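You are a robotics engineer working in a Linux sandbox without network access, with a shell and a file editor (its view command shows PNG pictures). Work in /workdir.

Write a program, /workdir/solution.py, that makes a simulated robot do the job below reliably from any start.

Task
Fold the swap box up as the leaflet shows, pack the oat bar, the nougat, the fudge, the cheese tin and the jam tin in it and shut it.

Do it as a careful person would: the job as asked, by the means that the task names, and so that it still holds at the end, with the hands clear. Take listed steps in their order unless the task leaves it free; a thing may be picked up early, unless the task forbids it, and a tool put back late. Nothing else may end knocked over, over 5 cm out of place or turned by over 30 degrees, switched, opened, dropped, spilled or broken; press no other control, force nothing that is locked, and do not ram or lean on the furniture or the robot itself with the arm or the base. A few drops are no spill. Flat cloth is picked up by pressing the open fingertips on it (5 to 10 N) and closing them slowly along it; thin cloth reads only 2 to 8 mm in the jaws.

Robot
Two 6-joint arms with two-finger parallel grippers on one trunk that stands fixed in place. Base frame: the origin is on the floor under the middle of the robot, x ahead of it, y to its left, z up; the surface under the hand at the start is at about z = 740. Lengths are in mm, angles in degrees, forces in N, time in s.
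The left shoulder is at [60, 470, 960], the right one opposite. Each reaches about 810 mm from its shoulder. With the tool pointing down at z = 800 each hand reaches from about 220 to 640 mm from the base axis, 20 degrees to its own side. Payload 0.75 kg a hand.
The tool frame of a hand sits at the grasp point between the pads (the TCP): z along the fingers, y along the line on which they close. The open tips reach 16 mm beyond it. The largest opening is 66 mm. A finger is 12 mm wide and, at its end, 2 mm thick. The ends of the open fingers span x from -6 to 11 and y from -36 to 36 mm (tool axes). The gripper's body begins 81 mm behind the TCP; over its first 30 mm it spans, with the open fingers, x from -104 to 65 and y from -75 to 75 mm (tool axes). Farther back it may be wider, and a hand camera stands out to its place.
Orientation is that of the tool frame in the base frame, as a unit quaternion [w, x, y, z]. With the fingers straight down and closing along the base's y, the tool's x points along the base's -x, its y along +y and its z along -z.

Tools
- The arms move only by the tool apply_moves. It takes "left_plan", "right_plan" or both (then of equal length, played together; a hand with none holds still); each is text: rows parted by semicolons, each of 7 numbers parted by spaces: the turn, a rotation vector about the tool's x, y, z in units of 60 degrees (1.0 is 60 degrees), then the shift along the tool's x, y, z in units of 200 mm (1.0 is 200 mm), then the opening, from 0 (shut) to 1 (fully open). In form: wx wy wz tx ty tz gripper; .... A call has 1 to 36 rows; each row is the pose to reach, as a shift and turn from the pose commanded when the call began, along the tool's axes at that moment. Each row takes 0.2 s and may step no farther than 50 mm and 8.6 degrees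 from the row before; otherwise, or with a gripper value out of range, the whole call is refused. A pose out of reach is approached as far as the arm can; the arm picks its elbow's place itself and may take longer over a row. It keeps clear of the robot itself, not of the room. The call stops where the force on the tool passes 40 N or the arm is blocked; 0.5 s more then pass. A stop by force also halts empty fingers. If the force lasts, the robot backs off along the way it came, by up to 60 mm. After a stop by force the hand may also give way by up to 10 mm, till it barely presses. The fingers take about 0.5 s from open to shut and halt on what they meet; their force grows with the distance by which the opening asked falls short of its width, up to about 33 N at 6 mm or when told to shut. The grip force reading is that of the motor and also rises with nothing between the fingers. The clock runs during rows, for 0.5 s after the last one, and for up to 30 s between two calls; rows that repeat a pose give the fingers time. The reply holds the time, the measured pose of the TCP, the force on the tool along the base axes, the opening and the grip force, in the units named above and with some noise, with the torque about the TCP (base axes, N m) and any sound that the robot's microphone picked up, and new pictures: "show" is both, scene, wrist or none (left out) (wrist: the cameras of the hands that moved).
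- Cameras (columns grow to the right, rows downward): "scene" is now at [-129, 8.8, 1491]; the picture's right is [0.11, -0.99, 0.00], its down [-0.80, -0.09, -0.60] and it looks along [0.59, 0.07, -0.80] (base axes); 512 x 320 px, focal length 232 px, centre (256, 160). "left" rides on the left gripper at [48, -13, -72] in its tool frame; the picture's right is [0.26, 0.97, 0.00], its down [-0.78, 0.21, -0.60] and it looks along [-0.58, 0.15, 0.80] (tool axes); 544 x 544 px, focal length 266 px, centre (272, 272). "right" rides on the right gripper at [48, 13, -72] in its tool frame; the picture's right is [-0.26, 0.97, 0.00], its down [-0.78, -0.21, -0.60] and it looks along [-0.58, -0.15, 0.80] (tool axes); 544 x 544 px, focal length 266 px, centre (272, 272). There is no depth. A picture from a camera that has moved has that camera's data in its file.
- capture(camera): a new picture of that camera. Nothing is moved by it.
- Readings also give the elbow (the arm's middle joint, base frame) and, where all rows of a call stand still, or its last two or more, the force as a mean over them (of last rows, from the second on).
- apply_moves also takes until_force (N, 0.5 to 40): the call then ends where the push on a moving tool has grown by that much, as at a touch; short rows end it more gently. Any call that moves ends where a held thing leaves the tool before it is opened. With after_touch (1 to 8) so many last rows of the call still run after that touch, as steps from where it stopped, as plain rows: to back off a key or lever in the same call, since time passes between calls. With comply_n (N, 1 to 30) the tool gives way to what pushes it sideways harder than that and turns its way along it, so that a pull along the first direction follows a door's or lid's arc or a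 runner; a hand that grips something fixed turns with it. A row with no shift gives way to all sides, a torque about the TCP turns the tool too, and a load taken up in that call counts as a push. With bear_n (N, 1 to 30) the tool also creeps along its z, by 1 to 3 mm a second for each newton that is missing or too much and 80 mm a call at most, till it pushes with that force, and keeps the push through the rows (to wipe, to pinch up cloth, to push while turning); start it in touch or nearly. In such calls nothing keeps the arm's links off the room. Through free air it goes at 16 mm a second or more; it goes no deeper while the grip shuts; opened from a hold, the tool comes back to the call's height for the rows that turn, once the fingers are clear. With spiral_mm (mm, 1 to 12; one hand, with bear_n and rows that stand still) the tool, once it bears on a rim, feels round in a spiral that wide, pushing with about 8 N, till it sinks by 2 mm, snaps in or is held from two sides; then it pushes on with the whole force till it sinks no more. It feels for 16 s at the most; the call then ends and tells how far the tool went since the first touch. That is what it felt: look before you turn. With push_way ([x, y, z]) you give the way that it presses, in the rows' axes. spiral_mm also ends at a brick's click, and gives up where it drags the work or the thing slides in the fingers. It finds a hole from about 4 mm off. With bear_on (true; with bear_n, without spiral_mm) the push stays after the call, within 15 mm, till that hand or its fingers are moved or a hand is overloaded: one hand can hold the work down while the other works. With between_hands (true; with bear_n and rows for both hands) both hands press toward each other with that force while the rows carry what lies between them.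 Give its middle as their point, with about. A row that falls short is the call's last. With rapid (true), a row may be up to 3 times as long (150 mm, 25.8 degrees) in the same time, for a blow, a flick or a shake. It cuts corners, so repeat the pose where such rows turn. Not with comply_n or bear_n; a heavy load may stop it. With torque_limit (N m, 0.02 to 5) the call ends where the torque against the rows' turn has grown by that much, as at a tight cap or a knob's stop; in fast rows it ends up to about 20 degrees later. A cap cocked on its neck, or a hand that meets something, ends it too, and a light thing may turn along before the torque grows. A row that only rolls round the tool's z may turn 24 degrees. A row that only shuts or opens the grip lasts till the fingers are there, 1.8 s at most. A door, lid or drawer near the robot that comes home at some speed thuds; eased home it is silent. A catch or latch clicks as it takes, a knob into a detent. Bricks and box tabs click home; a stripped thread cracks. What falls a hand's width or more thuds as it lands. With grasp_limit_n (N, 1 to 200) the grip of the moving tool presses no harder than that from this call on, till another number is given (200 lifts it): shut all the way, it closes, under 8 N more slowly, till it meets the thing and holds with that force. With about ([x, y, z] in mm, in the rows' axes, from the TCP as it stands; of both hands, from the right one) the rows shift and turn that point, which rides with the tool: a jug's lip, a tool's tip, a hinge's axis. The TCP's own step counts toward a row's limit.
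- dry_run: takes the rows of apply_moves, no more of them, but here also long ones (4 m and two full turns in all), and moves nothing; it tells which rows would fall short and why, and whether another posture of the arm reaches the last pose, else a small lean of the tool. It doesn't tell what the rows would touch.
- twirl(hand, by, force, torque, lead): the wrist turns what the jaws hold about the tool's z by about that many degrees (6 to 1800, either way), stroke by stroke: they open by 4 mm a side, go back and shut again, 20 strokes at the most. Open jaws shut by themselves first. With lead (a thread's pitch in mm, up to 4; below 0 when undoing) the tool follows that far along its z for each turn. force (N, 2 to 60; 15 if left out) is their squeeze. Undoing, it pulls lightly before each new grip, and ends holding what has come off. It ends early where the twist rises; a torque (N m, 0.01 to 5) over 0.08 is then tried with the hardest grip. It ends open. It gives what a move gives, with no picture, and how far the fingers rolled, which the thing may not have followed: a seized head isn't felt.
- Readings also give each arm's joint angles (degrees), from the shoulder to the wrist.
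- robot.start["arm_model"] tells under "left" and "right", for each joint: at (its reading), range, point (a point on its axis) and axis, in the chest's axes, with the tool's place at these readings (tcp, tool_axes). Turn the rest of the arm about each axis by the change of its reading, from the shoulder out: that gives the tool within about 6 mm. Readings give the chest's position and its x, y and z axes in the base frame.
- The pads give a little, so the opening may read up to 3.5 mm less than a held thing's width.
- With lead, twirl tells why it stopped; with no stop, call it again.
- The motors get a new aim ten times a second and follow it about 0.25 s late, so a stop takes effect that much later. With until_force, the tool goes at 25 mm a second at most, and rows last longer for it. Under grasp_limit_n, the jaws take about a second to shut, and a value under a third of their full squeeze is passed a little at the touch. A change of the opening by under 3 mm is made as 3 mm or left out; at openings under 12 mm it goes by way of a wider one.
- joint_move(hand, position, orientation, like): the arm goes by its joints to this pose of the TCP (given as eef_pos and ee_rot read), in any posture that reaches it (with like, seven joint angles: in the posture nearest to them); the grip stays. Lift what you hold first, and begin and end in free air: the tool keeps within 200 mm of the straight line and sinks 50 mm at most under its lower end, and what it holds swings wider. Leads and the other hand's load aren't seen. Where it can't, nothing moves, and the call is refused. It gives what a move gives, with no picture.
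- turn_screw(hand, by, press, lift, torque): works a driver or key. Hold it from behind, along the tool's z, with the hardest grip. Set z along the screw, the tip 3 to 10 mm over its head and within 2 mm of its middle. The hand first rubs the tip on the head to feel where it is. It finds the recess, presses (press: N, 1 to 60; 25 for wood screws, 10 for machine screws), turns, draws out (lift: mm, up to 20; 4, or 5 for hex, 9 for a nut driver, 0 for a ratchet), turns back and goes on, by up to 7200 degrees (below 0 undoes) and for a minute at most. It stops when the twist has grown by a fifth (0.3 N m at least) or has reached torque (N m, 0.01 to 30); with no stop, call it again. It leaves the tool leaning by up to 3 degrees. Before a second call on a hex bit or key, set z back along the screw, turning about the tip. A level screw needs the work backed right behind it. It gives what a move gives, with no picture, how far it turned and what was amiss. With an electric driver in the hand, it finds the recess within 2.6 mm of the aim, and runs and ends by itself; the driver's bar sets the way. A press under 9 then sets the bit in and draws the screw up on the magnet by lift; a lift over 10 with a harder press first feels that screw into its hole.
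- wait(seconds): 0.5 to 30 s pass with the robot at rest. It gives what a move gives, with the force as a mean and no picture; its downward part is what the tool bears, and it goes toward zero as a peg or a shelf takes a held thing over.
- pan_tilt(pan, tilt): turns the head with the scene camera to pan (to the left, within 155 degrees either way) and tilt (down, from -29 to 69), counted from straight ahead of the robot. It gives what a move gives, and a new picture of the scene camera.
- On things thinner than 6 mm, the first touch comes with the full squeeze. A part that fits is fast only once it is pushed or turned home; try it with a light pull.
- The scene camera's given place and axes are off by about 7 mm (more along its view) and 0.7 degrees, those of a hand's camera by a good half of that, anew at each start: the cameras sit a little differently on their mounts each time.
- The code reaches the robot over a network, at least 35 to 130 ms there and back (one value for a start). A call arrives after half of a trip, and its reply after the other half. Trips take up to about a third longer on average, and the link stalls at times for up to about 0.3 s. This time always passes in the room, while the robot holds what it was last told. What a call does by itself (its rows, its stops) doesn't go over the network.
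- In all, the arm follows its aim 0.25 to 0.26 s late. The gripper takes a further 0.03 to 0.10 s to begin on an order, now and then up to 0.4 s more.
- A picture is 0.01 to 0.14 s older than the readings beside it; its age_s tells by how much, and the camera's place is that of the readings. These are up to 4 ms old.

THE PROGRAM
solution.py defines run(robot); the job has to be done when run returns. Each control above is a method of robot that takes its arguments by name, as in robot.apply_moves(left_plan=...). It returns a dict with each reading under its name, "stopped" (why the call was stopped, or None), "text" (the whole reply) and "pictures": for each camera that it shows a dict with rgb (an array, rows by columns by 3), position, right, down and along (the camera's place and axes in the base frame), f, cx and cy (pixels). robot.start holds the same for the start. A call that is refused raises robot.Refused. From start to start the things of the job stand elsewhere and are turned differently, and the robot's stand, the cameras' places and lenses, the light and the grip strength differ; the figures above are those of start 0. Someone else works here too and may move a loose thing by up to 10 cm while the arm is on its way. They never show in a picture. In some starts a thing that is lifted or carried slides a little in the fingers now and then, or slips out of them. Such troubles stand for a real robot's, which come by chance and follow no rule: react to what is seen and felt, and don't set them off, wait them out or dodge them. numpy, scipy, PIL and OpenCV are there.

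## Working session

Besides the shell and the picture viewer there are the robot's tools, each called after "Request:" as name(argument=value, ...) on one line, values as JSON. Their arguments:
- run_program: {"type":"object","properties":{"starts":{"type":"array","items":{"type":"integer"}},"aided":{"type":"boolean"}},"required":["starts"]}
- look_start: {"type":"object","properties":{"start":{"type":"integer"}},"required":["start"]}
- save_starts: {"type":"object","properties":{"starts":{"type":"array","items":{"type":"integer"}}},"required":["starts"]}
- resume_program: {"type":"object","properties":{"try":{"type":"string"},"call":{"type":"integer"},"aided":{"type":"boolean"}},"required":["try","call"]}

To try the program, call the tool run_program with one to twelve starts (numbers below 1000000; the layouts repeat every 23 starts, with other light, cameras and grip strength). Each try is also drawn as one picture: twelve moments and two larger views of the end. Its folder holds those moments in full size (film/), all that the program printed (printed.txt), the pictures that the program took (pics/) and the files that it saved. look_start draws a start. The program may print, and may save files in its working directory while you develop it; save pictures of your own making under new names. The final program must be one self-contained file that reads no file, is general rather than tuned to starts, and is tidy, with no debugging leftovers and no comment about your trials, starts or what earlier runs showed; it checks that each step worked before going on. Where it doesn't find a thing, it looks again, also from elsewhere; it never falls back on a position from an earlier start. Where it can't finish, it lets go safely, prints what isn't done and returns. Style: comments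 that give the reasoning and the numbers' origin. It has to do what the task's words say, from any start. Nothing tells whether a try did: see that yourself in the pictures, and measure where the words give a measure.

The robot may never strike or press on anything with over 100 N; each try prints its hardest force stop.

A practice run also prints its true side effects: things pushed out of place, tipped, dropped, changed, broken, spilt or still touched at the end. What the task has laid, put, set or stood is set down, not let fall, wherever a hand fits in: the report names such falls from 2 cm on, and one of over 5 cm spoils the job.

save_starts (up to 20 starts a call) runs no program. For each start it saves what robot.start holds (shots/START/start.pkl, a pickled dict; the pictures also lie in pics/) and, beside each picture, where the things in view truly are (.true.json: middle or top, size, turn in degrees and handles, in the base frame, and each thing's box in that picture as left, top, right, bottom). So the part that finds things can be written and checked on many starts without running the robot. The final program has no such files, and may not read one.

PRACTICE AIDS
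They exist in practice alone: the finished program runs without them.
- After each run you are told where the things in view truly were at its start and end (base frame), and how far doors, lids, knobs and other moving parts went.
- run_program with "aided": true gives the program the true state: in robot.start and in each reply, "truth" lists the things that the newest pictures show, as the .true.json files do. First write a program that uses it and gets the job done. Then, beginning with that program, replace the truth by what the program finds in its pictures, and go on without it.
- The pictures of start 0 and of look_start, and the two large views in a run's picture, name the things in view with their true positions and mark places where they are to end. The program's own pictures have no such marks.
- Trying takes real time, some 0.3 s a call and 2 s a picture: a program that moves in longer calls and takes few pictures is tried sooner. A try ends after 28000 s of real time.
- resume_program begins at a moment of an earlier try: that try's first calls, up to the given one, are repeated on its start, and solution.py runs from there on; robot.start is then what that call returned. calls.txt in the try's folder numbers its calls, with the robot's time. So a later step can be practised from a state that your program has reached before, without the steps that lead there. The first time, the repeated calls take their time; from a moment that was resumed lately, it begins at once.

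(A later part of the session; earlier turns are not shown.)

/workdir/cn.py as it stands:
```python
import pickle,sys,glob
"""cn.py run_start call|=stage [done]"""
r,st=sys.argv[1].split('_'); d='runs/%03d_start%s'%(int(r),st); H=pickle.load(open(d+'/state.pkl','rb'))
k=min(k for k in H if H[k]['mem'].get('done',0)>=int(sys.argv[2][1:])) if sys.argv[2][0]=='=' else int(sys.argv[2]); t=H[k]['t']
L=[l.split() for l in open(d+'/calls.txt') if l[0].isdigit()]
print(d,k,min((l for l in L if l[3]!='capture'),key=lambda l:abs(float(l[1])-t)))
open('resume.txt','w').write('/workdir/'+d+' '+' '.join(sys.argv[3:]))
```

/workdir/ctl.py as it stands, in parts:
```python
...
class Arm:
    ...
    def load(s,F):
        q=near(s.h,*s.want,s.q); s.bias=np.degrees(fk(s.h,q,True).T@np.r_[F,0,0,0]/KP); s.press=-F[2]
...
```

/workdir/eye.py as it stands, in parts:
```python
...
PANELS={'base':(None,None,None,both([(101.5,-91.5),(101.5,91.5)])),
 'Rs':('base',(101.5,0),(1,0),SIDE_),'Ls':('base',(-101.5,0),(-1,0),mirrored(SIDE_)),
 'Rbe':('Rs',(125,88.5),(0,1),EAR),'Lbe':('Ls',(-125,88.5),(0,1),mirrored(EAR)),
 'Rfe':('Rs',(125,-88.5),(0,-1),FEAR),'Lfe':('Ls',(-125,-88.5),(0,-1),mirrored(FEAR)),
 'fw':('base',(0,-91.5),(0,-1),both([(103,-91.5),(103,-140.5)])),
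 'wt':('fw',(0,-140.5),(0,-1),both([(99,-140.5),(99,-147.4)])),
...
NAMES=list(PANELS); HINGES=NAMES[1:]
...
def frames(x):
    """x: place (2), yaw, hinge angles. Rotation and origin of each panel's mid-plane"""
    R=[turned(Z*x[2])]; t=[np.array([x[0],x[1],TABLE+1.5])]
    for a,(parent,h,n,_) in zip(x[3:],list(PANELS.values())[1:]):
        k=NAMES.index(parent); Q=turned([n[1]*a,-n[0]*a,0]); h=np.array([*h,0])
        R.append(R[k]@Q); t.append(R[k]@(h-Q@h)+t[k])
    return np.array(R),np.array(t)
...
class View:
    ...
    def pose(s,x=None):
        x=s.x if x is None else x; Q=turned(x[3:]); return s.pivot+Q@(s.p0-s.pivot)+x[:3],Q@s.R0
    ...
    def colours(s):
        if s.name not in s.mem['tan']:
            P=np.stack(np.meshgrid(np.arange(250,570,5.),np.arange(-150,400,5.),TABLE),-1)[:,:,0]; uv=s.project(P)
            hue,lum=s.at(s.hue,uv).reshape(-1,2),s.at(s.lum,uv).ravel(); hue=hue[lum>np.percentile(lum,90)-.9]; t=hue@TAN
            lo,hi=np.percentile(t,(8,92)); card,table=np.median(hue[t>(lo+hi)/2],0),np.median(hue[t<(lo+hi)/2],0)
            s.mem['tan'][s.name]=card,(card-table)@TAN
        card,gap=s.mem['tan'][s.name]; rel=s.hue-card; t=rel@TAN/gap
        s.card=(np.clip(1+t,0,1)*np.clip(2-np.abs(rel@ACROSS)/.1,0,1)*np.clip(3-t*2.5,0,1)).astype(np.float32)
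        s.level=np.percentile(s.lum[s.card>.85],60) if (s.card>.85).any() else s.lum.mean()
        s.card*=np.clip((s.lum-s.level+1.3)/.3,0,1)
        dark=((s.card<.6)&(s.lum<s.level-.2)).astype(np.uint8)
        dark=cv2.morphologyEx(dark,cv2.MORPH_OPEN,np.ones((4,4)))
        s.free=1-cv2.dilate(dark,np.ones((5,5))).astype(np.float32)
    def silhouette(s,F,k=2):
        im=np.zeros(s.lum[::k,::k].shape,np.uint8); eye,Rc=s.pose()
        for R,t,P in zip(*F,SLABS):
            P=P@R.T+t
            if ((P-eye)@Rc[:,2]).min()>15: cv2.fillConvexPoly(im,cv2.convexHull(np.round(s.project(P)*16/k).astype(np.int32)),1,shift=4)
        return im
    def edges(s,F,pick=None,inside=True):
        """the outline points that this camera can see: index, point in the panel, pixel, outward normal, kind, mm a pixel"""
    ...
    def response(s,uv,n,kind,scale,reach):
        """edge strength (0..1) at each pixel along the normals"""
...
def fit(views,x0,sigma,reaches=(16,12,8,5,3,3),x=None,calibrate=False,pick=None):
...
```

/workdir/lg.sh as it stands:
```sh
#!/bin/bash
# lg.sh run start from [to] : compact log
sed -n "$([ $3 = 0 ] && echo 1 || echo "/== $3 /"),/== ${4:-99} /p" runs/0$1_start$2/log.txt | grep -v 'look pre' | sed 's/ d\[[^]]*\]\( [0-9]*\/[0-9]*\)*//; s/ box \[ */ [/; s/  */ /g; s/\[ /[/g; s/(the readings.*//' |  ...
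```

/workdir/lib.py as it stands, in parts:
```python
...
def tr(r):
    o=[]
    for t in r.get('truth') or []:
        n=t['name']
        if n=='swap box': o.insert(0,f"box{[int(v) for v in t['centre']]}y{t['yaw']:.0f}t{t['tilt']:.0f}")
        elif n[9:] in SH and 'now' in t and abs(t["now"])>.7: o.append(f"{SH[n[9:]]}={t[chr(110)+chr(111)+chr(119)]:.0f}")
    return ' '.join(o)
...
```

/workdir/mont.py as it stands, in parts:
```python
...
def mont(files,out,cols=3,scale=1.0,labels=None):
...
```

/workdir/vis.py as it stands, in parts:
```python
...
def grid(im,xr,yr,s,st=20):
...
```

View /workdir/runs/079_start2/film.png

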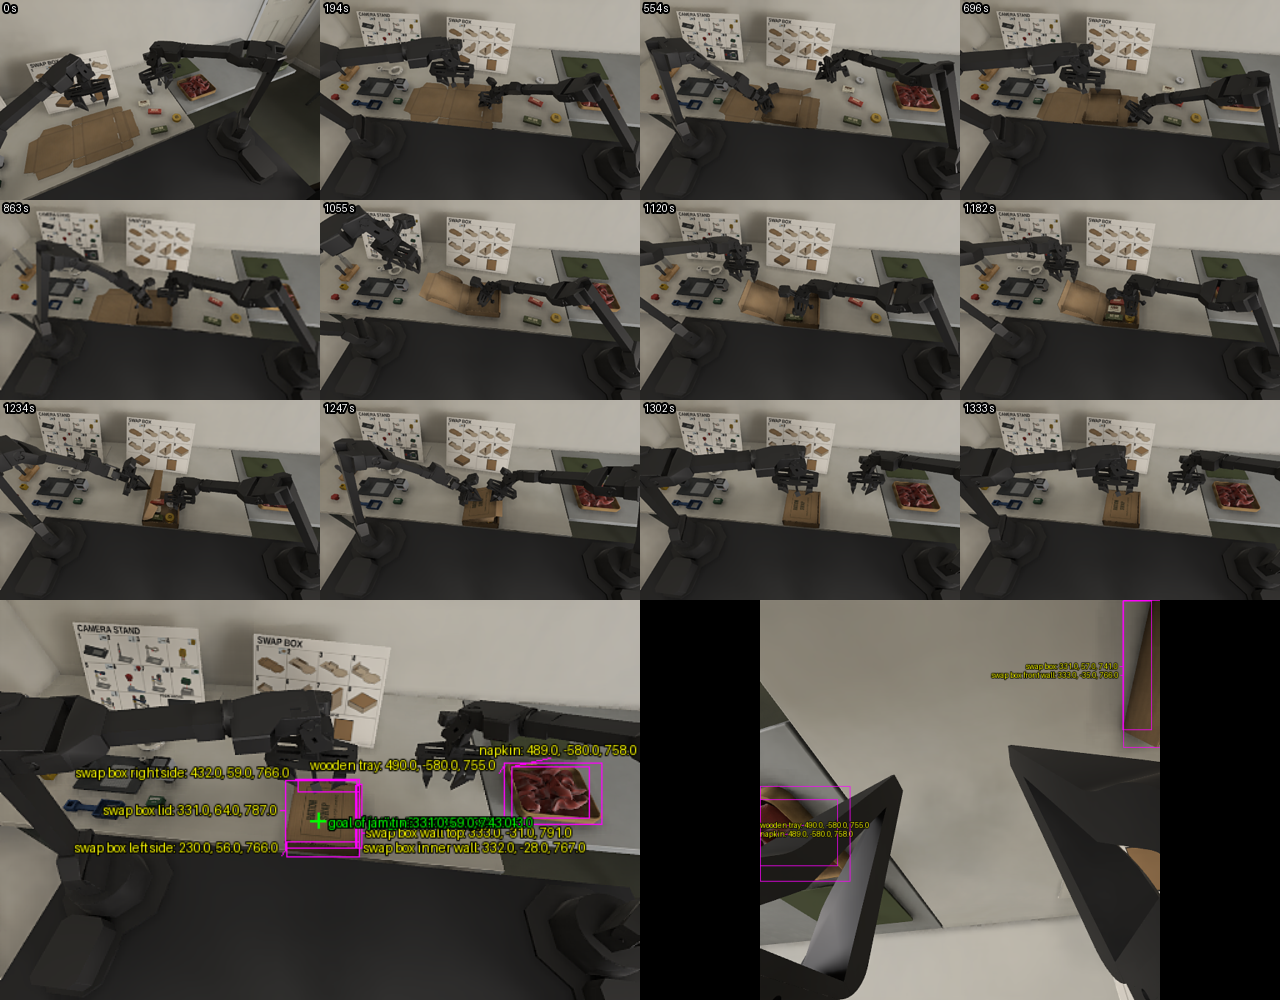

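```bash
cd /workdir && ./lg.sh 79 3 7 && echo ======= && ./lg.sh 79 11 13
```

```text
== 7 @ 315
#326 table4.4 e[10 -7 0] F[-4 -4 7] w50 [374 89 16] fw=0 wt=5 bw=0 tilt=0
#327 under e[22 -21 -3] F[-4 -17 1] w51 [381 95 17] fw=3 wt=7
#328 raised e[60 -40 -1] F[-2 -22 7] w51 [401 146 27] fw=47 wt=-19 iw=-5 bw=4
#333 look front [395 29 25] bw=2 tilt=2
== 8 @ 333
 ! 334 stopped in row 3 (left hand): the force on the tool passed its limit at 50 N 
FAIL 9 stopped
#341 look recovered [407 26 25] fw=17 wt=-6 iw=-2
WARN LIMIT 345 right [39.9 47.3 86.9 60.4 31.5 -170.8]
WARN LIMIT 346 right [39.9 47.4 86.8 60.4 31.5 -170.8]
#352 swung e[-5 3 0] F[-7 2 14] w0 [433 31 13] fw=20 wt=-10 iw=-3 bw=0 tilt=0
#352 look turned [433 31 13] 
#353 swung e[-6 1 0] F[-13 6 14] w0 [443 31 7] 
#353 look turned [443 31 7] 
#354 swung e[-6 2 0] F[-12 7 13] w0 [449 31 4] 
#354 look turned [449 31 4] 
#367 dragged [-3.5 0.8 -0.3] e[3 0 0] F[7 -4 4] w0 [359 82 3] fw=18 iw=-1 bw=3 lid=2
#368 look shifted [359 82 3] 
#369 dragged [-1.4 1. -0.3] e[4 -1 1] F[6 -3 3] w0 [338 87 4] Lbe=91
#370 look shifted [338 87 4] 
#381 up e[-1 0 -1] F[-4 -8 3] w51 [339 86 3] fw=64 wt=-1 iw=3
#385 roll148 e[-2 0 -4] F[-2 -5 -4] w55 [339 86 3] fw=71 wt=-4
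#389 roll179 e[2 -3 -6] F[-1 -5 -5] w50 [339 86 3] 
#393 roll215 e[4 -3 -3] F[7 4 -2] w42 [339 86 3] fw=74 wt=-2
#397 roll245 e[1 -1 -2] F[-2 -6 -1] w30 [339 86 3] fw=81 wt=-0
#401 squeezed e[7 -5 -1] F[-10 -18 5] w2 [342 88 4] Rfe=109 Lfe=109 fw=91 wt=-2
#402 rock6 0 e[6 -4 -1] F[10 10 -5] w2 [342 88 4] Rfe=94 Lfe=93 fw=83 wt=-6 iw=-0
#403 rock-10 0 e[5 -3 -1] F[-8 -16 3] w3 [341 88 4] Rfe=137 Lfe=142 fw=93 wt=1 iw=2
#404 rock6 0 e[6 -4 -1] F[7 7 -3] w2 [341 88 4] Rs=85 Rfe=94 Lfe=93 fw=84 wt=-5 iw=0
#405 rock-10 0 e[5 -2 0] F[-8 -16 3] w2 [341 88 4] Rfe=143 Lfe=126 fw=94 wt=-2 iw=2
#406 rock10 0 e[6 -5 -1] F[8 7 -3] w2 [341 88 4] Rfe=94 Lfe=93 fw=80 wt=-5 iw=1
#407 rock-12 0 e[5 -2 -1] F[-8 -15 2] w2 [341 88 4] Rs=79 Rfe=147 Lfe=134 fw=98
#408 rock0 0 e[5 -3 0] F[9 10 -4] w2 [341 88 4] Rfe=94 Lfe=93 fw=89
#413 look front [341 87 4] Ls=76 fw=53
#417 up e[-8 6 1] F[-4 -5 3] w51 [342 87 4] fw=42 wt=-6
#420 roll148 e[0 3 0] F[0 1 1] w55 [342 87 4] 
#423 roll179 e[-1 0 -3] F[-5 -5 -1] w50 [342 87 4] 
#426 roll215 e[1 -1 -3] F[-1 -1 0] w40 [342 87 4] 
#429 roll245 e[0 -1 -2] F[-4 -6 2] w30 [342 87 4] 
#434 squeezed e[0 1 -1] F[-8 -13 3] w0 [342 87 4] 
#435 rock6 0 e[-1 2 -1] F[8 11 -5] w0 [342 87 4] 
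#436 rock-10 0 e[1 0 -1] F[-7 -12 4] w0 [342 87 4] 
#437 rock6 0 e[-1 1 -1] F[9 11 -5] w0 [342 87 4] 
#438 rock-10 0 e[1 0 -1] F[-7 -12 3] w0 [342 87 4] 
#439 rock10 0 e[-1 1 -1] F[8 11 -5] w0 [342 87 4] 
#440 rock-12 0 e[1 1 -1] F[-8 -14 3] w0 [342 87 4] 
#441 rock0 0 e[0 0 -1] F[9 14 -6] w0 [342 87 4] 
#446 look front [341 85 3] 
#450 up e[-6 6 2] F[-6 -6 3] w51 [341 85 3] iw=-1
#453 roll148 e[-1 0 -3] F[0 0 -1] w54 [341 85 3] 
#456 roll179 e[0 -1 -3] F[-2 -2 0] w51 [341 85 3] 
#459 roll215 e[1 0 -2] F[0 -1 0] w40 [341 85 3] 
#462 roll245 e[1 -2 -2] F[-3 -5 1] w30 [341 85 3] 
#467 squeezed e[2 2 -2] F[-7 -13 2] w0 [341 85 3] 
#468 rock6 0 e[1 3 -2] F[8 12 -5] w0 [341 85 3] 
#469 rock-10 0 e[2 1 -2] F[-8 -13 2] w0 [341 85 3] 
#470 rock6 0 e[1 2 -2] F[8 12 -6] w0 [341 85 3] 
#471 rock-10 0 e[2 2 -2] F[-7 -12 2] w0 [341 85 3] 
#472 rock10 0 e[1 3 -2] F[8 10 -4] w0 [341 85 3] 
#473 rock-12 0 e[2 2 -2] F[-8 -14 3] w0 [341 85 3] 
#474 rock0 0 e[2 2 -2] F[9 13 -4] w0 [341 85 3] 
#479 look front [341 84 3] 
FAIL 9 lock
=======
== 13 @ 550
#556 gripped e[1 -1 -4] F[0 0 5] w8 [410 46 -1] flap=56
#557 carried e[0 0 -4] F[6 12 -5] w8 [335 51 0] 
#564 look carried [335 51 0] iw=97
 ! 569 right hand out of reach, approached as far as the arm can: row 2 (row 2: the arm would meet the robot's body; short by 6.0 mm and 0.0 degrees)
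FAIL 14 stopped
```

```bash
cd /workdir && sed -n '/== 6 /,/== 8 /p' runs/079_start3/log.txt | cut -c1-200; echo ======; ./lg.sh 79 2 5 6; echo =====; ./lg.sh 79 5 5 6
```

```text
== 6 @ 269
#277 look pre d[ 1.8  0.6 -0.1] 128/128 16/16  box [347 164   2] 
#281 earmid e[-2 -2 -4] F[ 13 -13  -7] w2 box [349 163   1] Rs=92 Rfe=43 fw=-4 wt=5
#282 earmax e[-4 -8 -1] F[-7  4  1] w4 box [353 162  -1] Rs=85 Rfe=147 fw=1 wt=1 bw=-2
#283 Rfe  box [351 163   0] Rs=86 Rfe=76 fw=-1
#287 look ear d[1.6 0.8 0.1] 125/125 119/120 17/17  box [351 163   0] bw=0
#295 dragged [ 0.7  2.  -0.3] e[ 2 -2  0] F[5 2 7] w0 box [341 156   0] 
#296 look shifted d[ 1.  -0.3 -0.1] 107/107 12/12 47/47  box [340 155   0] 
#304 look pre d[ 0.8 -0.   0. ] 128/128 31/31 17/17  box [341 158   0] 
#307 in e[ 1  0 -4] F[-3  2  3] w66 box [341 158   0] 
#308 caught e[ 4 -1  1] F[ 12 -11  -4] w58 box [341 158   0] Rs=92
#309 pushed e[ 2 -3  0] F[  9 -10  -4] w37 box [341 158   0] Rfe=128
#310 squeezed e[ 1 -3  1] F[ 7 -8  0] w6 box [337 160   1] Rfe=172
#311 Rfe  box [337 160   1] Rs=87 Rfe=94
#315 look ear d[ 1.7  0.6 -0. ] 111/111 112/112 16/17  box [337 160   1] 
== 7 @ 315
#322 look pre d[ 2.   8.9 -1.3] 17/114 0/15 18/54  box [342 138   1] fw=9 wt=-4 bw=26 tilt=26
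#326 table4.4 e[10 -7  0] F[-4 -4  7] w50 box [374  89  16] fw=0 wt=5 bw=0 tilt=0
#327 under e[ 22 -21  -3] F[ -4 -17   1] w51 box [381  95  17] fw=3 wt=7
#328 raised e[ 60 -40  -1] F[ -2 -22   7] w51 box [401 146  27] fw=47 wt=-19 iw=-5 bw=4
#333 look front d[ 3.7 -0.3  1.4] 109/135 17/20 77/105  box [395  29  25] bw=2 tilt=2
== 8 @ 333
======
== 5 @ 279
#287 dragged [-1.9 2.3 0. ] e[3 -4 0] F[7 -2 5] w0 [341 159 -3] 
#288 look shifted [340 160 -3] 
#289 dragged [-2.6 2.3 -0. ] e[5 -6 0] F[6 -6 6] w0 [335 164 -3] 
#290 look shifted [334 165 -3] 
#304 swung e[3 -1 1] F[9 0 4] w0 [335 165 -2] 
#304 look turned [335 165 -2] 
#305 swung e[3 -1 0] F[7 0 3] w0 [332 165 -1] 
#305 look turned [332 165 -1] 
#306 swung e[4 1 -1] F[8 1 3] w0 [331 165 0] 
#306 look turned [331 165 0] 
 ! 307 left hand out of reach, approached as far as the arm can: row 2 (row 2: the arm would meet the robot's body; short by 5.0 mm and 0.0 degrees)
FAIL 6 stopped
 ! 309 left hand out of reach, approached as far as the arm can: row 1 (row 1: the arm can't take that pose from this posture; short by 5.0 mm and 1.0 degree
 ! 311 left hand out of reach, approached as far as the arm can: row 1 (row 1: the arm can't take that pose from this posture; short by 5.0 mm and 1.0 degree
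#317 look recovered [331 165 1] 
#322 earmid e[2 -1 -1] F[11 -4 -8] w2 [331 165 0] Rbe=41
#323 earmax e[-2 7 2] F[-12 12 12] w4 [331 165 1] Rs=82 Rbe=149
#324 Rbe [331 165 1] Rs=89 Rbe=78
#328 look ear [331 165 1] 
#332 in e[-1 1 -1] F[1 0 4] w66 [331 165 1] 
#333 caught e[2 2 1] F[9 -4 -5] w57 [331 165 1] Rs=92
#334 pushed e[1 2 -1] F[-5 6 2] w36 [330 165 1] Rbe=128
#335 squeezed e[1 9 0] F[-10 10 5] w6 [328 166 2] Rs=89 Rbe=172
#336 Rbe [328 166 2] Rs=85 Rbe=94
#340 look ear [328 166 2] 
== 6 @ 340
=====
== 5 @ 246
#260 swung e[4 0 0] F[10 0 5] w0 [424 141 -2] fw=0
#260 look turned [424 141 -2] 
#261 swung e[4 0 0] F[9 0 5] w0 [422 141 -1] 
#261 look turned [422 141 -1] 
#262 swung e[4 -1 0] F[9 0 6] w0 [420 142 0] 
#262 look turned [420 142 0] 
#275 dragged [-3.3 1.9 -0.4] e[3 -4 0] F[8 -1 7] w0 [343 159 -3] 
#276 look shifted [342 159 -3] 
#277 dragged [-1.8 -0.8 0.1] e[4 -2 0] F[7 -3 3] w0 [334 163 -3] 
#278 look shifted [333 163 -3] 
#292 swung e[3 0 0] F[9 0 4] w0 [334 165 -2] 
#292 look turned [334 165 -2] 
#293 swung e[0 0 0] F[8 1 1] w0 [332 165 -1] 
#293 look turned [332 165 -1] 
#294 swung e[0 0 -1] F[7 0 2] w0 [330 165 0] 
#294 look turned [330 165 0] 
 ! 296 left hand out of reach, approached as far as the arm can: row 1 (row 1: the arm can't take that pose from this posture; short by 6.0 mm and 1.0 degree
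FAIL 6 stopped
 ! 298 left hand out of reach, approached as far as the arm can: row 1 (row 1: the arm can't take that pose from this posture; short by 5.0 mm and 1.0 degree
#304 look recovered [330 165 0] 
#309 earmid e[0 -1 -2] F[9 -5 -8] w2 [332 165 -1] Rs=91 Rbe=41
#310 earmax e[-4 2 0] F[-13 11 11] w4 [331 166 -1] Rs=84 Rbe=150
#311 Rbe [331 166 -1] Rs=89 Rbe=79
#315 look ear [331 166 -1] 
#319 in e[1 1 1] F[0 0 3] w66 [332 166 -1] 
#320 caught e[2 -1 2] F[10 -5 -5] w57 [332 166 -1] Rs=92
#321 pushed e[-1 0 0] F[-7 4 3] w36 [331 166 -1] Rbe=127
#322 squeezed e[1 5 1] F[-4 7 6] w6 [330 166 0] Rs=90 Rbe=172
#323 Rbe [330 166 0] Rs=87 Rbe=95
#327 look ear [330 166 0] 
== 6 @ 327
```

```bash
cd /workdir && ./lg.sh 79 2 7
```

```text
== 7 @ 371
#388 fw N8 [109. 0.6 -3.9] [100.9 0.8 -8.9] [100.8 7.3 -12.8] [92.1 38.7 -14.4] r100 e[-2 4 5] F[3 -4 -6] w66 [323 170 4] fw=14 wt=10 iw=9
#389 fw N8 [85.2 52. -15.3] r100 e[-3 5 5] F[3 -4 -5] w66 [323 170 4] fw=22
#390 fw N8 [74.3 67.5 -19.4] r100 e[-7 9 10] F[-3 -10 0] w66 [323 170 4] fw=33
#398 look front [323 170 4] fw=11 wt=0
#403 table2.0 e[0 0 0] F[-3 -5 8] w50 [323 170 4] iw=0
#404 under e[-2 4 2] F[-2 -3 -1] w50 [323 170 4] 
#405 raised e[4 -3 -3] F[-7 -13 3] w51 [324 171 4] fw=74
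#410 look front [324 170 4] fw=34
== 8 @ 410
#418 dragged [-0.5 -1.2 -0.3] e[-1 2 0] F[-3 9 14] w0 [331 100 3] fw=30
#419 look shifted [331 100 3] 
#430 up e[-1 1 -4] F[-4 -8 3] w50 [333 101 4] Lfe=96 fw=91 wt=13 iw=10
#434 roll148 e[-1 1 -4] F[-2 -5 3] w53 [333 101 4] wt=48
#437 roll179 e[0 1 -3] F[2 2 4] w50 [333 101 4] wt=83 iw=8
#440 roll215 e[2 -1 -3] F[-2 -2 5] w42 [333 101 4] Rs=92 Rfe=92 Lfe=91 wt=98 iw=35
#441 roll245 e[3 0 0] F[-7 -5 6] w30 [333 101 4] iw=60
#445 squeezed e[0 -1 1] F[-10 -16 7] w9 [334 101 4] Rfe=90 wt=70 iw=110
#446 rock6 0 e[0 3 0] F[10 16 -6] w9 [334 101 4] 
 ! 447 heard: click, click
#447 rock-10 2 e[-2 0 0] F[-12 -20 6] w12 [333 100 4] wt=80 iw=101
#452 on top e[0 -1 0] F[5 5 12] w0 [333 100 4] 
#453 seated e[0 -2 0] F[-4 -6 21] w0 [333 100 4] 
#459 look front [333 100 4] Ls=90 iw=99
== 9 @ 459
#466 gripped e[0 -1 0] F[0 1 5] w9 [333 99 4] wt=81
#467 carried e[0 -2 1] F[11 13 -4] w9 [392 54 1] 
#474 look carried [392 54 1] 
#478 gripped e[2 0 0] F[5 6 7] w9 [392 53 1] 
#480 tipped e[3 -2 2] F[10 10 -6] w9 [393 45 1] bw=-2 tilt=18
#483 forked e[2 0 3] F[1 0 4] w66 [393 46 1] 
#484 untipped e[3 -5 -1] F[-11 -12 8] w9 [394 49 1] lid=13 tilt=0
#485 raised e[2 1 2] F[-7 8 -2] w66 [394 49 1] bw=88
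#495 look lid [393 51 1] bw=29
== 10 @ 495
#503 look lid [394 53 1] iw=98 lid=-1
#506 pinched e[-1 0 0] F[-2 1 3] w2 [394 53 1] 
#507 twist e[2 1 -1] F[11 0 -8] w2 [394 54 1] bw=31 lid=-3 flap=-22 Rw=123
#512 look lid [394 54 1] Rw=62
#516 look lid [394 54 1] 
#519 in e[0 -3 -2] F[9 1 -6] w66 [394 54 1] flap=-8
#520 caught e[-1 -1 -2] F[10 2 -6] w55 [394 55 1] bw=34
#522 pushed e[3 4 0] F[7 2 -3] w29 [392 57 3] lid=-0 flap=-5 Rw=113
#523 squeezed e[5 5 -1] F[7 3 -1] w5 [392 58 4] lid=-4 Rw=172
#524 Rw [392 58 4] bw=29 Rw=94
#528 look lid [392 58 4] 
== 11 @ 528
#532 look lid [392 58 3] 
#535 pinched e[4 2 0] F[2 2 4] w2 [392 58 3] 
#536 twist e[-4 1 0] F[-8 2 4] w2 [392 58 3] flap=-26 Lw=122
#541 look lid [392 58 3] Lw=61
#545 look lid [393 58 3] 
#548 in e[-2 -1 -1] F[-3 0 4] w66 [393 58 3] flap=-10
#549 caught e[1 1 -1] F[2 1 -7] w54 [393 58 3] bw=35
#551 pushed e[-3 0 -1] F[-8 1 -3] w29 [395 56 1] bw=33 lid=-0 flap=-6 Lw=106
#552 squeezed e[-5 0 -1] F[-8 2 2] w4 [395 56 1] bw=35 lid=-3 Lw=172
#553 Lw [395 56 1] bw=30 Lw=91
#557 look lid [395 56 1] 
== 12 @ 557
#562 flapmax e[4 1 0] F[-6 6 3] w2 [395 56 1] bw=26 lid=0 flap=114
#567 look lid [395 56 1] 
== 13 @ 567
#573 gripped e[1 -2 -3] F[4 5 7] w9 [395 53 1] flap=57
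#574 carried e[1 -2 -1] F[8 12 -5] w9 [328 58 0] 
#581 look carried [328 58 0] lid=-1
#587 gripoat bar e[1 -1 1] F[1 1 2] w34 [328 58 0] 
#589 over e[1 -2 -6] F[-5 -11 3] w34 [328 58 0] 
#591 down e[1 -1 0] F[-1 -3 7] w34 [328 58 0] 
oat bar [-59.6 45.2 12. ] -90.0
#598 gripnougat e[-7 0 1] F[-3 -1 4] w32 [328 58 0] 
#600 over e[-4 -4 -5] F[-7 -11 5] w32 [329 61 1] 
#601 down e[-4 -3 0] F[-8 -12 6] w32 [329 61 1] 
nougat [41.4 43.3 12. ] -90.0
#608 gripfudge e[0 0 0] F[-9 -2 6] w40 [329 61 1] 
#610 over e[-1 0 -5] F[-7 -11 2] w40 [329 61 1] 
#612 down e[0 0 0] F[-5 -10 7] w40 [329 61 1] 
fudge [-6.6 52.3 11. ] -89.0
#619 gripcheese tin e[0 -3 1] F[-1 -1 4] w50 [329 61 1] 
#621 over e[-1 -3 -5] F[1 3 7] w50 [329 61 1] 
#622 down e[-2 -3 0] F[-3 -4 7] w50 [329 61 1] 
cheese tin [-52.5 -36.8 12. ] -100.0
#628 gripjam tin e[-1 3 -3] F[-10 -2 4] w50 [329 61 1] 
#630 over e[-4 5 -7] F[-1 -2 3] w50 [329 61 1] 
#632 down e[-4 5 0] F[3 5 7] w50 [329 61 1] 
jam tin [35.5 -36.7 12. ] -76.0
#640 look lid [329 61 1] 
== 14 @ 640
#645 gripped e[0 -1 1] F[1 4 7] w9 [329 61 1] wt=83
#649 behind e[3 -1 0] F[2 1 3] w0 [329 61 1] 
#650 bw up e[1 1 0] F[-5 5 3] w0 [329 61 1] lid=16
#651 backstop e[2 0 2] F[1 1 3] w32 [330 62 1] 
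#652 lowered e[1 -2 2] F[-4 5 3] w0 [330 62 1] bw=91 lid=59
#654 R out e[1 -1 2] F[-3 4 4] w0 [330 62 1] lid=66
#655 R on lid e[1 2 2] F[0 2 4] w0 [330 62 1] lid=69
#656 L off e[1 1 1] F[1 2 5] w0 [330 62 1] 
#661 L stop e[0 1 0] F[2 5 20] w66 [330 61 1] lid=71
#662 R jaws e[1 3 3] F[8 13 -1] w53 [330 60 1] lid=69
#666 flap in e[-1 1 2] F[0 2 0] w38 [331 60 1] flap=111
#667 down e[0 -1 1] F[-2 -3 7] w37 [331 61 1] lid=80 flap=108
#668 B out e[1 3 3] F[-6 -8 1] w56 [331 57 1] Rbe=90 Lbe=90 bw=87 lid=84 flap=91
#671 pressed e[1 -1 0] F[-1 -2 14] w55 [331 57 1] lid=95 flap=85
#672 pressed20 e[1 -1 0] F[0 0 21] w56 [331 57 1] 
#682 look shut [331 57 1] 
#683 later e[1 2 4] F[1 1 -1] w56 [331 57 1] 
== 15 @ 683
```

```bash
cd /workdir && ls runs/079_start3/looks | tr '\n' ' '; cat mont.py; python3 cn.py 79_3 315; python3 cn.py 79_3 322; python3 - <<'E'
import pickle,numpy as np
np.set_printoptions(precision=1,suppress=True,linewidth=200)
H=pickle.load(open('runs/079_start3/state.pkl','rb'))
from lib import *
for k in range(311,324):
    if k in H:
        r=H[k]['read']; print(k,r['t'],'L',r['left_eef_pos'],r['left_force'],'R',r['right_eef_pos'],r['right_force'],tr(r))
E
```

```text
0036_cal.pkl 0042_shifted.pkl 0054_pre.pkl 0074_lifted.pkl 0093_side.pkl 0103_shifted.pkl 0115_pre.pkl 0135_lifted.pkl 0155_side.pkl 0165_shifted.pkl 0174_pre.pkl 0184_ear.pkl 0185_pre.pkl 0196_ear.pkl 0204_pre.pkl 0214_ear.pkl 0215_pre.pkl 0227_ear.pkl 0236_shifted.pkl 0238_shifted.pkl 0247_pre.pkl 0257_ear.pkl 0258_pre.pkl 0269_ear.pkl 0277_pre.pkl 0287_ear.pkl 0296_shifted.pkl 0304_pre.pkl 0315_ear.pkl 0322_pre.pkl 0333_front.pkl 0341_recovered.pkl 0352_turned.pkl 0353_turned.pkl 0354_turned.pkl 0368_shifted.pkl 0370_shifted.pkl 0378_pre.pkl 0413_front.pkl 0414_pre.pkl 0446_front.pkl 0447_pre.pkl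 0479_front.pkl import sys,cv2,numpy as np
def mont(files,out,cols=3,scale=1.0,labels=None):
    ims=[cv2.imread(f) if isinstance(f,str) else f for f in files]
    ims=[cv2.resize(i,None,fx=scale,fy=scale,interpolation=cv2.INTER_CUBIC if scale>1 else cv2.INTER_AREA) for i in ims]
    h=max(i.shape[0] for i in ims);w=max(i.shape[1] for i in ims)
    rows=(len(ims)+cols-1)//cols
    M=np.zeros((rows*h,cols*w,3),np.uint8)
    for k,i in enumerate(ims):
        r,c=divmod(k,cols);M[r*h:r*h+i.shape[0],c*w:c*w+i.shape[1]]=i
        l=labels[k] if labels else (files[k][-28:] if isinstance(files[k],str) else str(k))
        cv2.putText(M,l,(c*w+3,r*h+14),0,0.45,(0,255,255),1)
    cv2.imwrite(out,M)
if __name__=='__main__':
    mont(sys.argv[4:],sys.argv[1],int(sys.argv[2]),float(sys.argv[3]))
runs/079_start3 315 ['401', '611.5', 's', 'apply_moves']
runs/079_start3 322 ['411', '623.8', 's', 'apply_moves']
311 605.4 L [440.4, 69.0, 863.9] [1.6, -1.2, -4.9] R [276.9, 12.9, 758.0] [-3.6, -7.6, 19.5] box[337, 160, 742]y1t0 Lfe=92 Rfe=94 Rs=87 Ls=87 Rbe=94 Lbe=94
312 606.2 L [439.7, 69.3, 869.0] [1.9, -2.6, -5.1] R [276.9, 12.9, 758.0] [-4.0, -7.7, 20.9] box[337, 160, 742]y1t0 Lfe=92 Rfe=94 Rs=87 Ls=87 Rbe=94 Lbe=94
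313 609.9 L [250.9, 173.4, 1016.3] [3.4, -6.2, 0.9] R [277.0, 13.0, 758.0] [-2.5, -7.4, 20.6] box[337, 160, 742]y1t0 Lfe=92 Rfe=94 Ls=87 Rs=87 Lbe=94 Rbe=94
314 610.7 L [250.3, 173.3, 1017.7] [-1.2, 1.2, -3.5] R [277.0, 13.0, 758.0] [-4.1, -6.4, 19.8] box[337, 160, 742]y1t0 Lfe=92 Rfe=94 Ls=87 Rs=87 Lbe=94 Rbe=94
315 611.5 L [250.2, 173.0, 1018.2] [-0.4, 2.2, -4.1] R [277.0, 13.0, 758.0] [-3.8, -7.0, 20.7] box[337, 160, 742]y1t0 Lfe=92 Rfe=94 Ls=87 Rs=87 Lbe=94 Rbe=94
316 613.1 L [250.2, 172.8, 1018.6] [-0.4, 1.0, -2.9] R [278.5, 14.4, 758.0] [-1.6, -1.8, 3.3] box[339, 162, 742]y2t0 Lfe=92 Rfe=94 Ls=87 Rs=87 Lbe=94 Rbe=94
317 614.3 L [250.3, 172.9, 1018.9] [0.1, -0.4, -2.7] R [278.3, 13.0, 777.5] [5.2, 7.6, -7.7] box[339, 159, 750]y1t4 Lfe=92 fw=1 Rfe=94 Ls=87 Rs=87 Lbe=94 Rbe=94
318 615.4 L [250.3, 172.9, 1019.1] [0.6, -0.3, -2.6] R [277.5, 13.1, 867.0] [0.7, 0.7, -5.6] box[339, 153, 812]y1t15 Lfe=92 fw=1 Rfe=94 Ls=87 Lbe=94 Rs=87 bw=3
319 618.2 L [350.9, 182.6, 871.1] [0.9, -0.4, 2.9] R [277.4, 13.7, 868.3] [1.1, 0.6, -6.0] box[340, 153, 813]y1t15 Lfe=92 fw=1 Rs=87 Rbe=94 Ls=87 Lbe=94 bw=3
320 619.6 L [354.6, 180.7, 784.5] [-8.8, 7.1, 26.2] R [280.2, 11.6, 868.2] [2.9, 2.7, -7.6] box[341, 137, 780]y2t25 wt=-8 iw=-1 Lfe=92 fw=14 bw=25 Rbe=93 Lbe=93 Rs=87 Ls=87
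321 622.0 L [354.8, 184.7, 784.5] [-0.1, -0.7, 12.1] R [280.0, 11.5, 868.4] [3.2, 5.2, -7.7] box[342, 138, 782]y1t26 wt=-4 iw=-2 Lfe=92 fw=8 bw=26 Rbe=93 Lbe=93 Rs=87 Ls=87
322 623.8 L [354.8, 184.7, 784.3] [-1.6, 0.5, 20.4] R [279.9, 11.7, 868.7] [3.6, 4.0, -7.6] box[342, 138, 782]y1t26 wt=-4 iw=-2 Lfe=92 fw=9 bw=26 Rbe=93 Lbe=93 Rs=87 Ls=87
323 625.8 L [348.4, 186.5, 762.7] [-2.8, -1.2, 11.7] R [324.1, -40.7, 860.9] [4.6, 14.7, -9.8] box[362, 91, 777]y12t23 bw=22 Lfe=92 wt=-2 Lbe=93 iw=-2 fw=1 Rbe=93 Ls=87
```

```bash
cd /workdir && ls runs/079_start2/looks | tr '\n' ' ' && cat > vl.py <<'E'
import pickle,glob,sys,numpy as np,cv2,eye
from mont import mont
np.set_printoptions(precision=1,suppress=True,linewidth=200)
def load(f):
    d=pickle.load(open(f,'rb')); mem={'calib':d['calib'],'tan':d['tan']}
    d['V']=[eye.View(n,p,q,mem,l) for n,p,q,l in d['shots']]
    if d.get('gauge') is not None: d['xt']=np.r_[d['tpose']+d['gauge'],[d['true'][k] for k in eye.HINGES]]
    return d
def path(r,n): 
    a,b=r.split('_'); return glob.glob('/workdir/runs/%03d_start%s/looks/%04d_*.pkl'%(int(a),b,int(n)))[0]
if __name__=='__main__':
    ims=[];lab=[]
    for a in sys.argv[3:]:
        r,n,k=a.split(':'); d=load(path(r,n)); ims.append(d['V'][int(k)].rgb[:,:,::-1].copy()); lab.append(a)
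    mont(ims,'/tmp/m.png',int(sys.argv[1]),float(sys.argv[2]),lab)
E
python3 vl.py 3 0.8 79_2:328:1 79_2:340:1 79_2:398:2 79_2:410:2 79_2:459:2 79_2:528:1
```

```text
0036_cal.pkl 0042_shifted.pkl 0044_shifted.pkl 0059_turned.pkl 0060_turned.pkl 0061_turned.pkl 0076_pre.pkl 0096_lifted.pkl 0115_side.pkl 0125_shifted.pkl 0137_pre.pkl 0157_lifted.pkl 0176_side.pkl 0182_turned.pkl 0183_turned.pkl 0184_turned.pkl 0198_shifted.pkl 0200_shifted.pkl 0209_pre.pkl 0219_ear.pkl 0220_pre.pkl 0233_ear.pkl 0241_pre.pkl 0251_ear.pkl 0260_shifted.pkl 0268_pre.pkl 0279_ear.pkl 0288_shifted.pkl 0290_shifted.pkl 0304_turned.pkl 0305_turned.pkl 0306_turned.pkl 0317_recovered.pkl 0318_pre.pkl 0328_ear.pkl 0329_pre.pkl 0340_ear.pkl 0348_pre.pkl 0358_ear.pkl 0359_pre.pkl 0371_ear.pkl 0379_pre.pkl 0398_front.pkl 0399_pre.pkl 0410_front.pkl 0419_shifted.pkl 0427_pre.pkl 0459_front.pkl 0474_carried.pkl 0495_lid.pkl 0503_lid.pkl 0512_lid.pkl 0516_lid.pkl 0528_lid.pkl 0532_lid.pkl 0541_lid.pkl 0545_lid.pkl 0557_lid.pkl 0567_lid.pkl 0581_carried.pkl 0640_lid.pkl 0650_close.pkl 0651_close.pkl 0652_close.pkl 0654_close.pkl 0655_close.pkl 0661_close.pkl 0666_close.pkl 0667_close.pkl 0668_close.pkl 0671_close.pkl 0682_shut.pkl 0683_close.pkl 
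```

View /tmp/m.png

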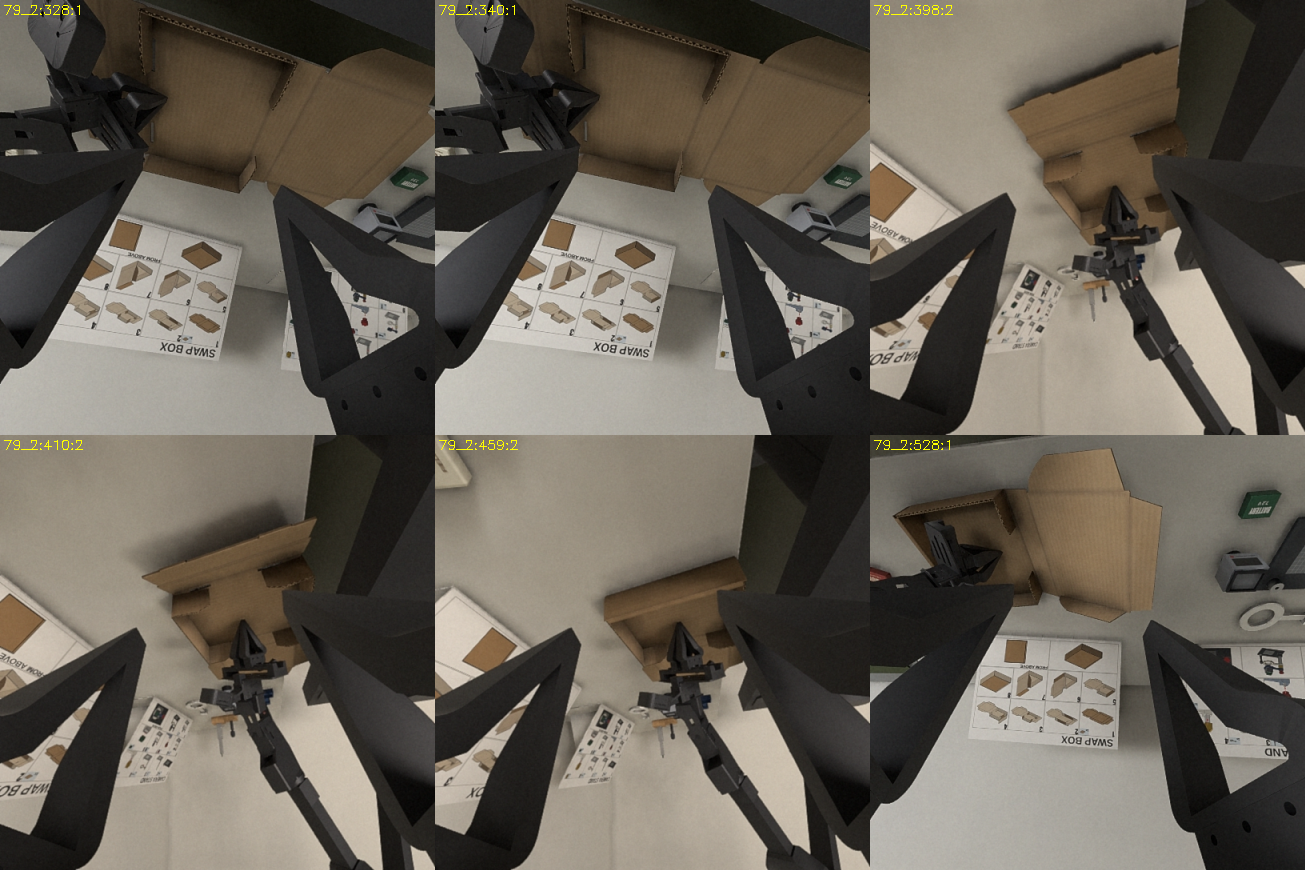

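```bash
cd /workdir && cat >> eye.py <<'E'
def family(names):
    """which outline points move with these hinges"""
    moved=set()
    for k,p in PANELS.items():
        if k in names or p[0] in moved: moved.add(k)
    return np.isin(OWN,[NAMES.index(k) for k in moved])
WS=[1/150,.15,1.]
def terms(views,x,pick):
    F=frames(x); T=np.zeros(3)
    for v in views:
        size=np.linalg.norm(v.pose()[0]-F[1][0])/v.f; trust=min(1,1.5/size)
        T[0]+=(v.silhouette(F)*v.sure).sum()*(2*size)**2*trust
        i,q,uv,n,kind,scale=v.edges(F,pick)
        if len(i)==0: continue
        r,clear=v.response(uv,n,kind,scale,2); r=(r*[.6,.9,1,.9,.6]).max(1); ok=clear[:,2]
        T[1]+=((r-.3)*ok)[kind==0].sum()*trust; T[2]+=((r/.6-.25)*ok)[kind==1].sum()*trust
    return T
def score(views,x,pick): return terms(views,x,pick)@[1/150,1,1]
def sweep(views,x,name,lo,hi,sd=60):
    k=3+HINGES.index(name); pick=family([name]); x=x.copy(); x0=x[k]; grid=np.arange(lo,hi+.1,2.5); marks=[]
    for x[k] in grid: marks.append(score(views,x,pick)-.5*((x[k]-x0)/sd)**2)
    marks=np.array(marks); best=marks.argmax(); x[k]=grid[best]
    rivals=marks[np.abs(grid-x[k])>12]
    return x,marks[best]-rivals.max() if len(rivals) else 99
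def measure(views,x0,unsure):
    sigma=np.r_[10,10,3,np.zeros(14)]; lead={}
    x,_=fit(views,x0,sigma,pick=~family(unsure))
    for name,span in unsure.items(): x,lead[name]=sweep(views,x,name,*span)
    sigma[3:]=[3*(k in unsure) for k in HINGES]
    x,sp=fit(views,x,sigma,(4,3,3))
    return x,lead
E
python3 - <<'E'
s=open('/workdir/eye.py').read()
s=s.replace("""        s.free=1-cv2.dilate(dark,np.ones((5,5))).astype(np.float32)
""","""        s.free=1-cv2.dilate(dark,np.ones((5,5))).astype(np.float32); s.sure=((s.card*2-1)*s.free)[::2,::2]
""")
open('/workdir/eye.py','w').write(s)
E
cat > ev.py <<'E'
from vl import *
import time
from multiprocessing import Pool
def one(f):
    d=load(f)
    if 'x' not in d or not d['unsure']: return
    t=time.time(); x,lead=eye.measure(d['V'],d['x'],d['unsure']); xt=d['xt']; fr=d.get('fresh') or set(eye.HINGES)
    o=f[14:].replace('_start','_').replace('/looks/',':')[:-4]+f' {x[:3]-xt[:3]} '
    bad=np.abs(x[:3]-xt[:3]).max()>4
    for k in d['unsure']:
        i=3+eye.HINGES.index(k); o+=f"{k} {xt[i]:.0f}{'' if k in fr else '?'}>{x[i]:.0f}({lead[k]:.0f}) "; bad|=abs(xt[i]-x[i])>TOL
    return bad,o+f'{time.time()-t:.1f}s',[(k,x[3+eye.HINGES.index(k)]-xt[3+eye.HINGES.index(k)]) for k in d['unsure']]
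TOL=float(sys.argv[3]) if len(sys.argv)>3 else 5
if __name__=='__main__':
    cv2.setNumThreads(0)
    fs=sorted(sum([glob.glob(f'/workdir/runs/0{r}_start*/looks/*_{t}.pkl') for r in sys.argv[1].split(',') for t in sys.argv[2].split(',')],[]))
    E={}
    for r in Pool(2).imap(one,fs):
        if r:
            if r[0]: print(r[1])
            for k,e in r[2]: E.setdefault(k,[]).append(e)
    print(' | '.join(f'{k} n{len(e)} {np.median(e):.1f} {np.percentile(np.abs(e),80):.1f}' for k,e in E.items()))
E
export OMP_NUM_THREADS=1; time python3 ev.py 79 lifted,side,ear,front,lid
```

```text
079_11:0177_side [1.  1.  0.6] Ls 92>89(61) Lfe -41>-40(2) Lbe -79?>-39(20) 0.6s
079_11:0374_front [ 0.4 -0.1  0.4] fw 8>8(112) iw 9?>0(49) wt -0>0(52) 0.8s
079_11:0440_front [0.9 1.  0.5] fw 90>87(19) iw 98>45(7) wt 81>89(14) 0.9s
079_11:0493_lid [ 1.1 -0.   0.7] bw 30>28(183) Rw 122?>57(1) 0.5s
079_11:0511_lid [1.3 0.4 0.8] bw 30>31(191) Rw 172?>92(16) 0.5s
079_11:0524_lid [1.6 0.  0.6] bw 30>29(191) Lw 121?>62(14) 0.5s
079_11:0550_lid [ 1.7 -0.1  0.4] bw 27>28(195) flap 112?>56(31) 0.5s
079_2:0115_side [0.7 1.1 0.3] Rs 89>90(28) Rfe -40>-52(0) Rbe -40>-40(14) 0.6s
079_2:0176_side [1.5 1.2 0.3] Ls 92>89(59) Lfe -41>-40(3) Lbe -79?>-39(22) 0.6s
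079_2:0398_front [0.2 0.5 0. ] fw 11>10(98) iw 9?>-1(37) wt 0>2(52) 0.9s
079_2:0459_front [-1.8  2.4 -0.2] fw 90>86(17) iw 99>43(2) wt 80>90(15) 0.9s
079_2:0512_lid [0.  1.8 0.4] bw 30>28(169) Rw 62>55(2) 0.5s
079_2:0567_lid [0.4 1.3 0.2] bw 27>28(182) flap 114?>57(25) 0.5s
079_3:0093_side [1.2 0.6 0.1] Rs 92>93(35) Rfe -41>-53(0) Rbe -41>-41(9) 0.6s
079_3:0155_side [2.1 1.6 0.1] Ls 93>89(69) Lfe -41>-39(3) Lbe -79?>-40(20) 0.6s
079_3:0333_front [-38.6 138.2 -21.1] fw 47?>0(16) iw -5?>0(7) wt -19?>0(10) 0.9s
079_3:0413_front [5.  1.8 0.6] fw 53>42(3) iw 1?>90(14) wt -4>90(8) 0.8s
079_3:0446_front [ 1.7  1.1 -0.1] fw 41>19(9) iw -0?>97(4) wt -6>92(3) 0.8s
079_3:0479_front [1.6 0.9 0.1] fw 41>19(9) iw -1?>97(4) wt -7>92(2) 0.8s
079_5:0174_side [ 1.9 -0.1 -0.2] Ls 90>90(56) Lfe -36>-37(2) Lbe -68?>-38(17) 0.7s
079_5:0384_front [ 0.4 -0.1 -0.1] fw 9>8(95) iw 10?>-1(32) wt -0>2(47) 0.8s
079_5:0444_front [-3.2  1.5 -1. ] fw 90>88(18) iw 98>99(4) wt 81>92(4) 0.8s
079_5:0555_lid [ 1.5 -0.9 -0.2] bw 27>28(162) flap 113?>58(25) 0.5s
Rs n8 -0.1 1.5 | Rfe n12 -0.3 4.5 | Rbe n12 -0.3 1.4 | Ls n8 0.6 3.4 | Lfe n12 1.5 2.9 | Lbe n12 0.6 36.9 | fw n13 -1.6 17.6 | iw n13 -0.4 75.5 | wt n13 7.6 64.2 | bw n32 -0.2 1.0 | Rw n6 -4.6 65.1 | Lw n6 -1.8 4.8 | flap n3 -56.1 56.4
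real	0m24.635s
user	0m46.311s
sys	0m0.514s
```

```bash
cd /workdir; ls shots | tr '\n' ' '; python3 - <<'E'
import pickle,numpy as np
np.set_printoptions(precision=1,suppress=True,linewidth=200)
s=pickle.load(open('shots/0/start.pkl','rb'))
print([j['range'] for j in s['arm_model']['left']['joints']] if 'joints' in s['arm_model']['left'] else s['arm_model']['left'])
H=pickle.load(open('runs/079_start2/state.pkl','rb'))
for k in (305,306,307,308,309,310,311): 
    if k in H: r=H[k]['read']; print(k,r['left_eef_pos'],r['left_joint angles'])
from mont import mont
import cv2
ims=[]
for k in (1,4,7,9,13,16):
    s=pickle.load(open(f'shots/{k}/start.pkl','rb')); print(k,s['right_eef_pos']); ims.append(s['pictures']['right']['rgb'][:,:,::-1].copy())
mont(ims,'/tmp/m.png',3,.8)
E
```

```text
0 1 10 11 12 13 14 15 16 17 18 19 2 3 4 5 6 7 8 9 {'at': [57.56, 43.91, 0.0, 37.69, 0.08, 99.54, 57.21], 'range': [[-175.0, 175.0], [-104.0, 70.0], [0.0, 0.0], [2.0, 178.0], [-175.0, 175.0], [-105.0, 126.0], [-175.0, 175.0]], 'point': [[60.0, 470.0, -48.0], [60.0, 470.0, 0.0], [60.0, 470.0, 0.0], [194.6, 258.2, 174.8], [300.7, 91.2, 204.1], [353.8, 7.7, 218.7], [352.6, 9.4, 113.9]], 'axis': [[0.0, 0.0, -1.0], [0.844, 0.5364, 0.0], [0.0, 0.0, 0.0], [0.844, 0.5364, 0.0], [-0.5306, 0.8349, -0.1461], [0.8441, 0.5362, -0.0014], [0.0118, -0.0161, 0.9998]], 'slides': [False, False, False, False, False, False, False], 'tcp': [351.5, 10.9, 19.0], 'tool_axes': [[-0.9999, 0.0054, 0.0111], [0.0056, 0.9999, 0.016], [-0.011, 0.0161, -0.9998]]}
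305 [285.9, 333.4, 760.5] [28.2, 12.7, 0.0, 149.9, 52.3, 5.0, -59.6]
306 [265.2, 329.8, 760.1] [32.0, 11.5, 0.0, 152.9, 66.8, 3.1, -70.3]
307 [260.2, 327.4, 759.8] [33.3, 11.3, 0.0, 153.5, 75.1, 2.7, -77.3]
308 [254.4, 326.3, 759.9] [34.3, 10.9, 0.0, 154.3, 79.7, 2.6, -81.9]
309 [252.9, 327.3, 761.0] [34.4, 10.5, 0.0, 154.7, 78.2, 2.6, -80.2]
310 [253.1, 325.3, 764.0] [34.6, 9.7, 0.0, 154.7, 72.9, 2.8, -74.4]
311 [253.2, 325.6, 765.9] [34.5, 9.1, 0.0, 154.8, 67.1, 3.0, -69.0]
1 [390.4, -442.1, 1051.8]
4 [343.6, -306.7, 1066.8]
7 [343.6, -315.4, 1003.0]
9 [370.2, -330.6, 978.8]
13 [348.5, -310.7, 1054.6]
16 [411.4, -374.6, 1005.6]
```

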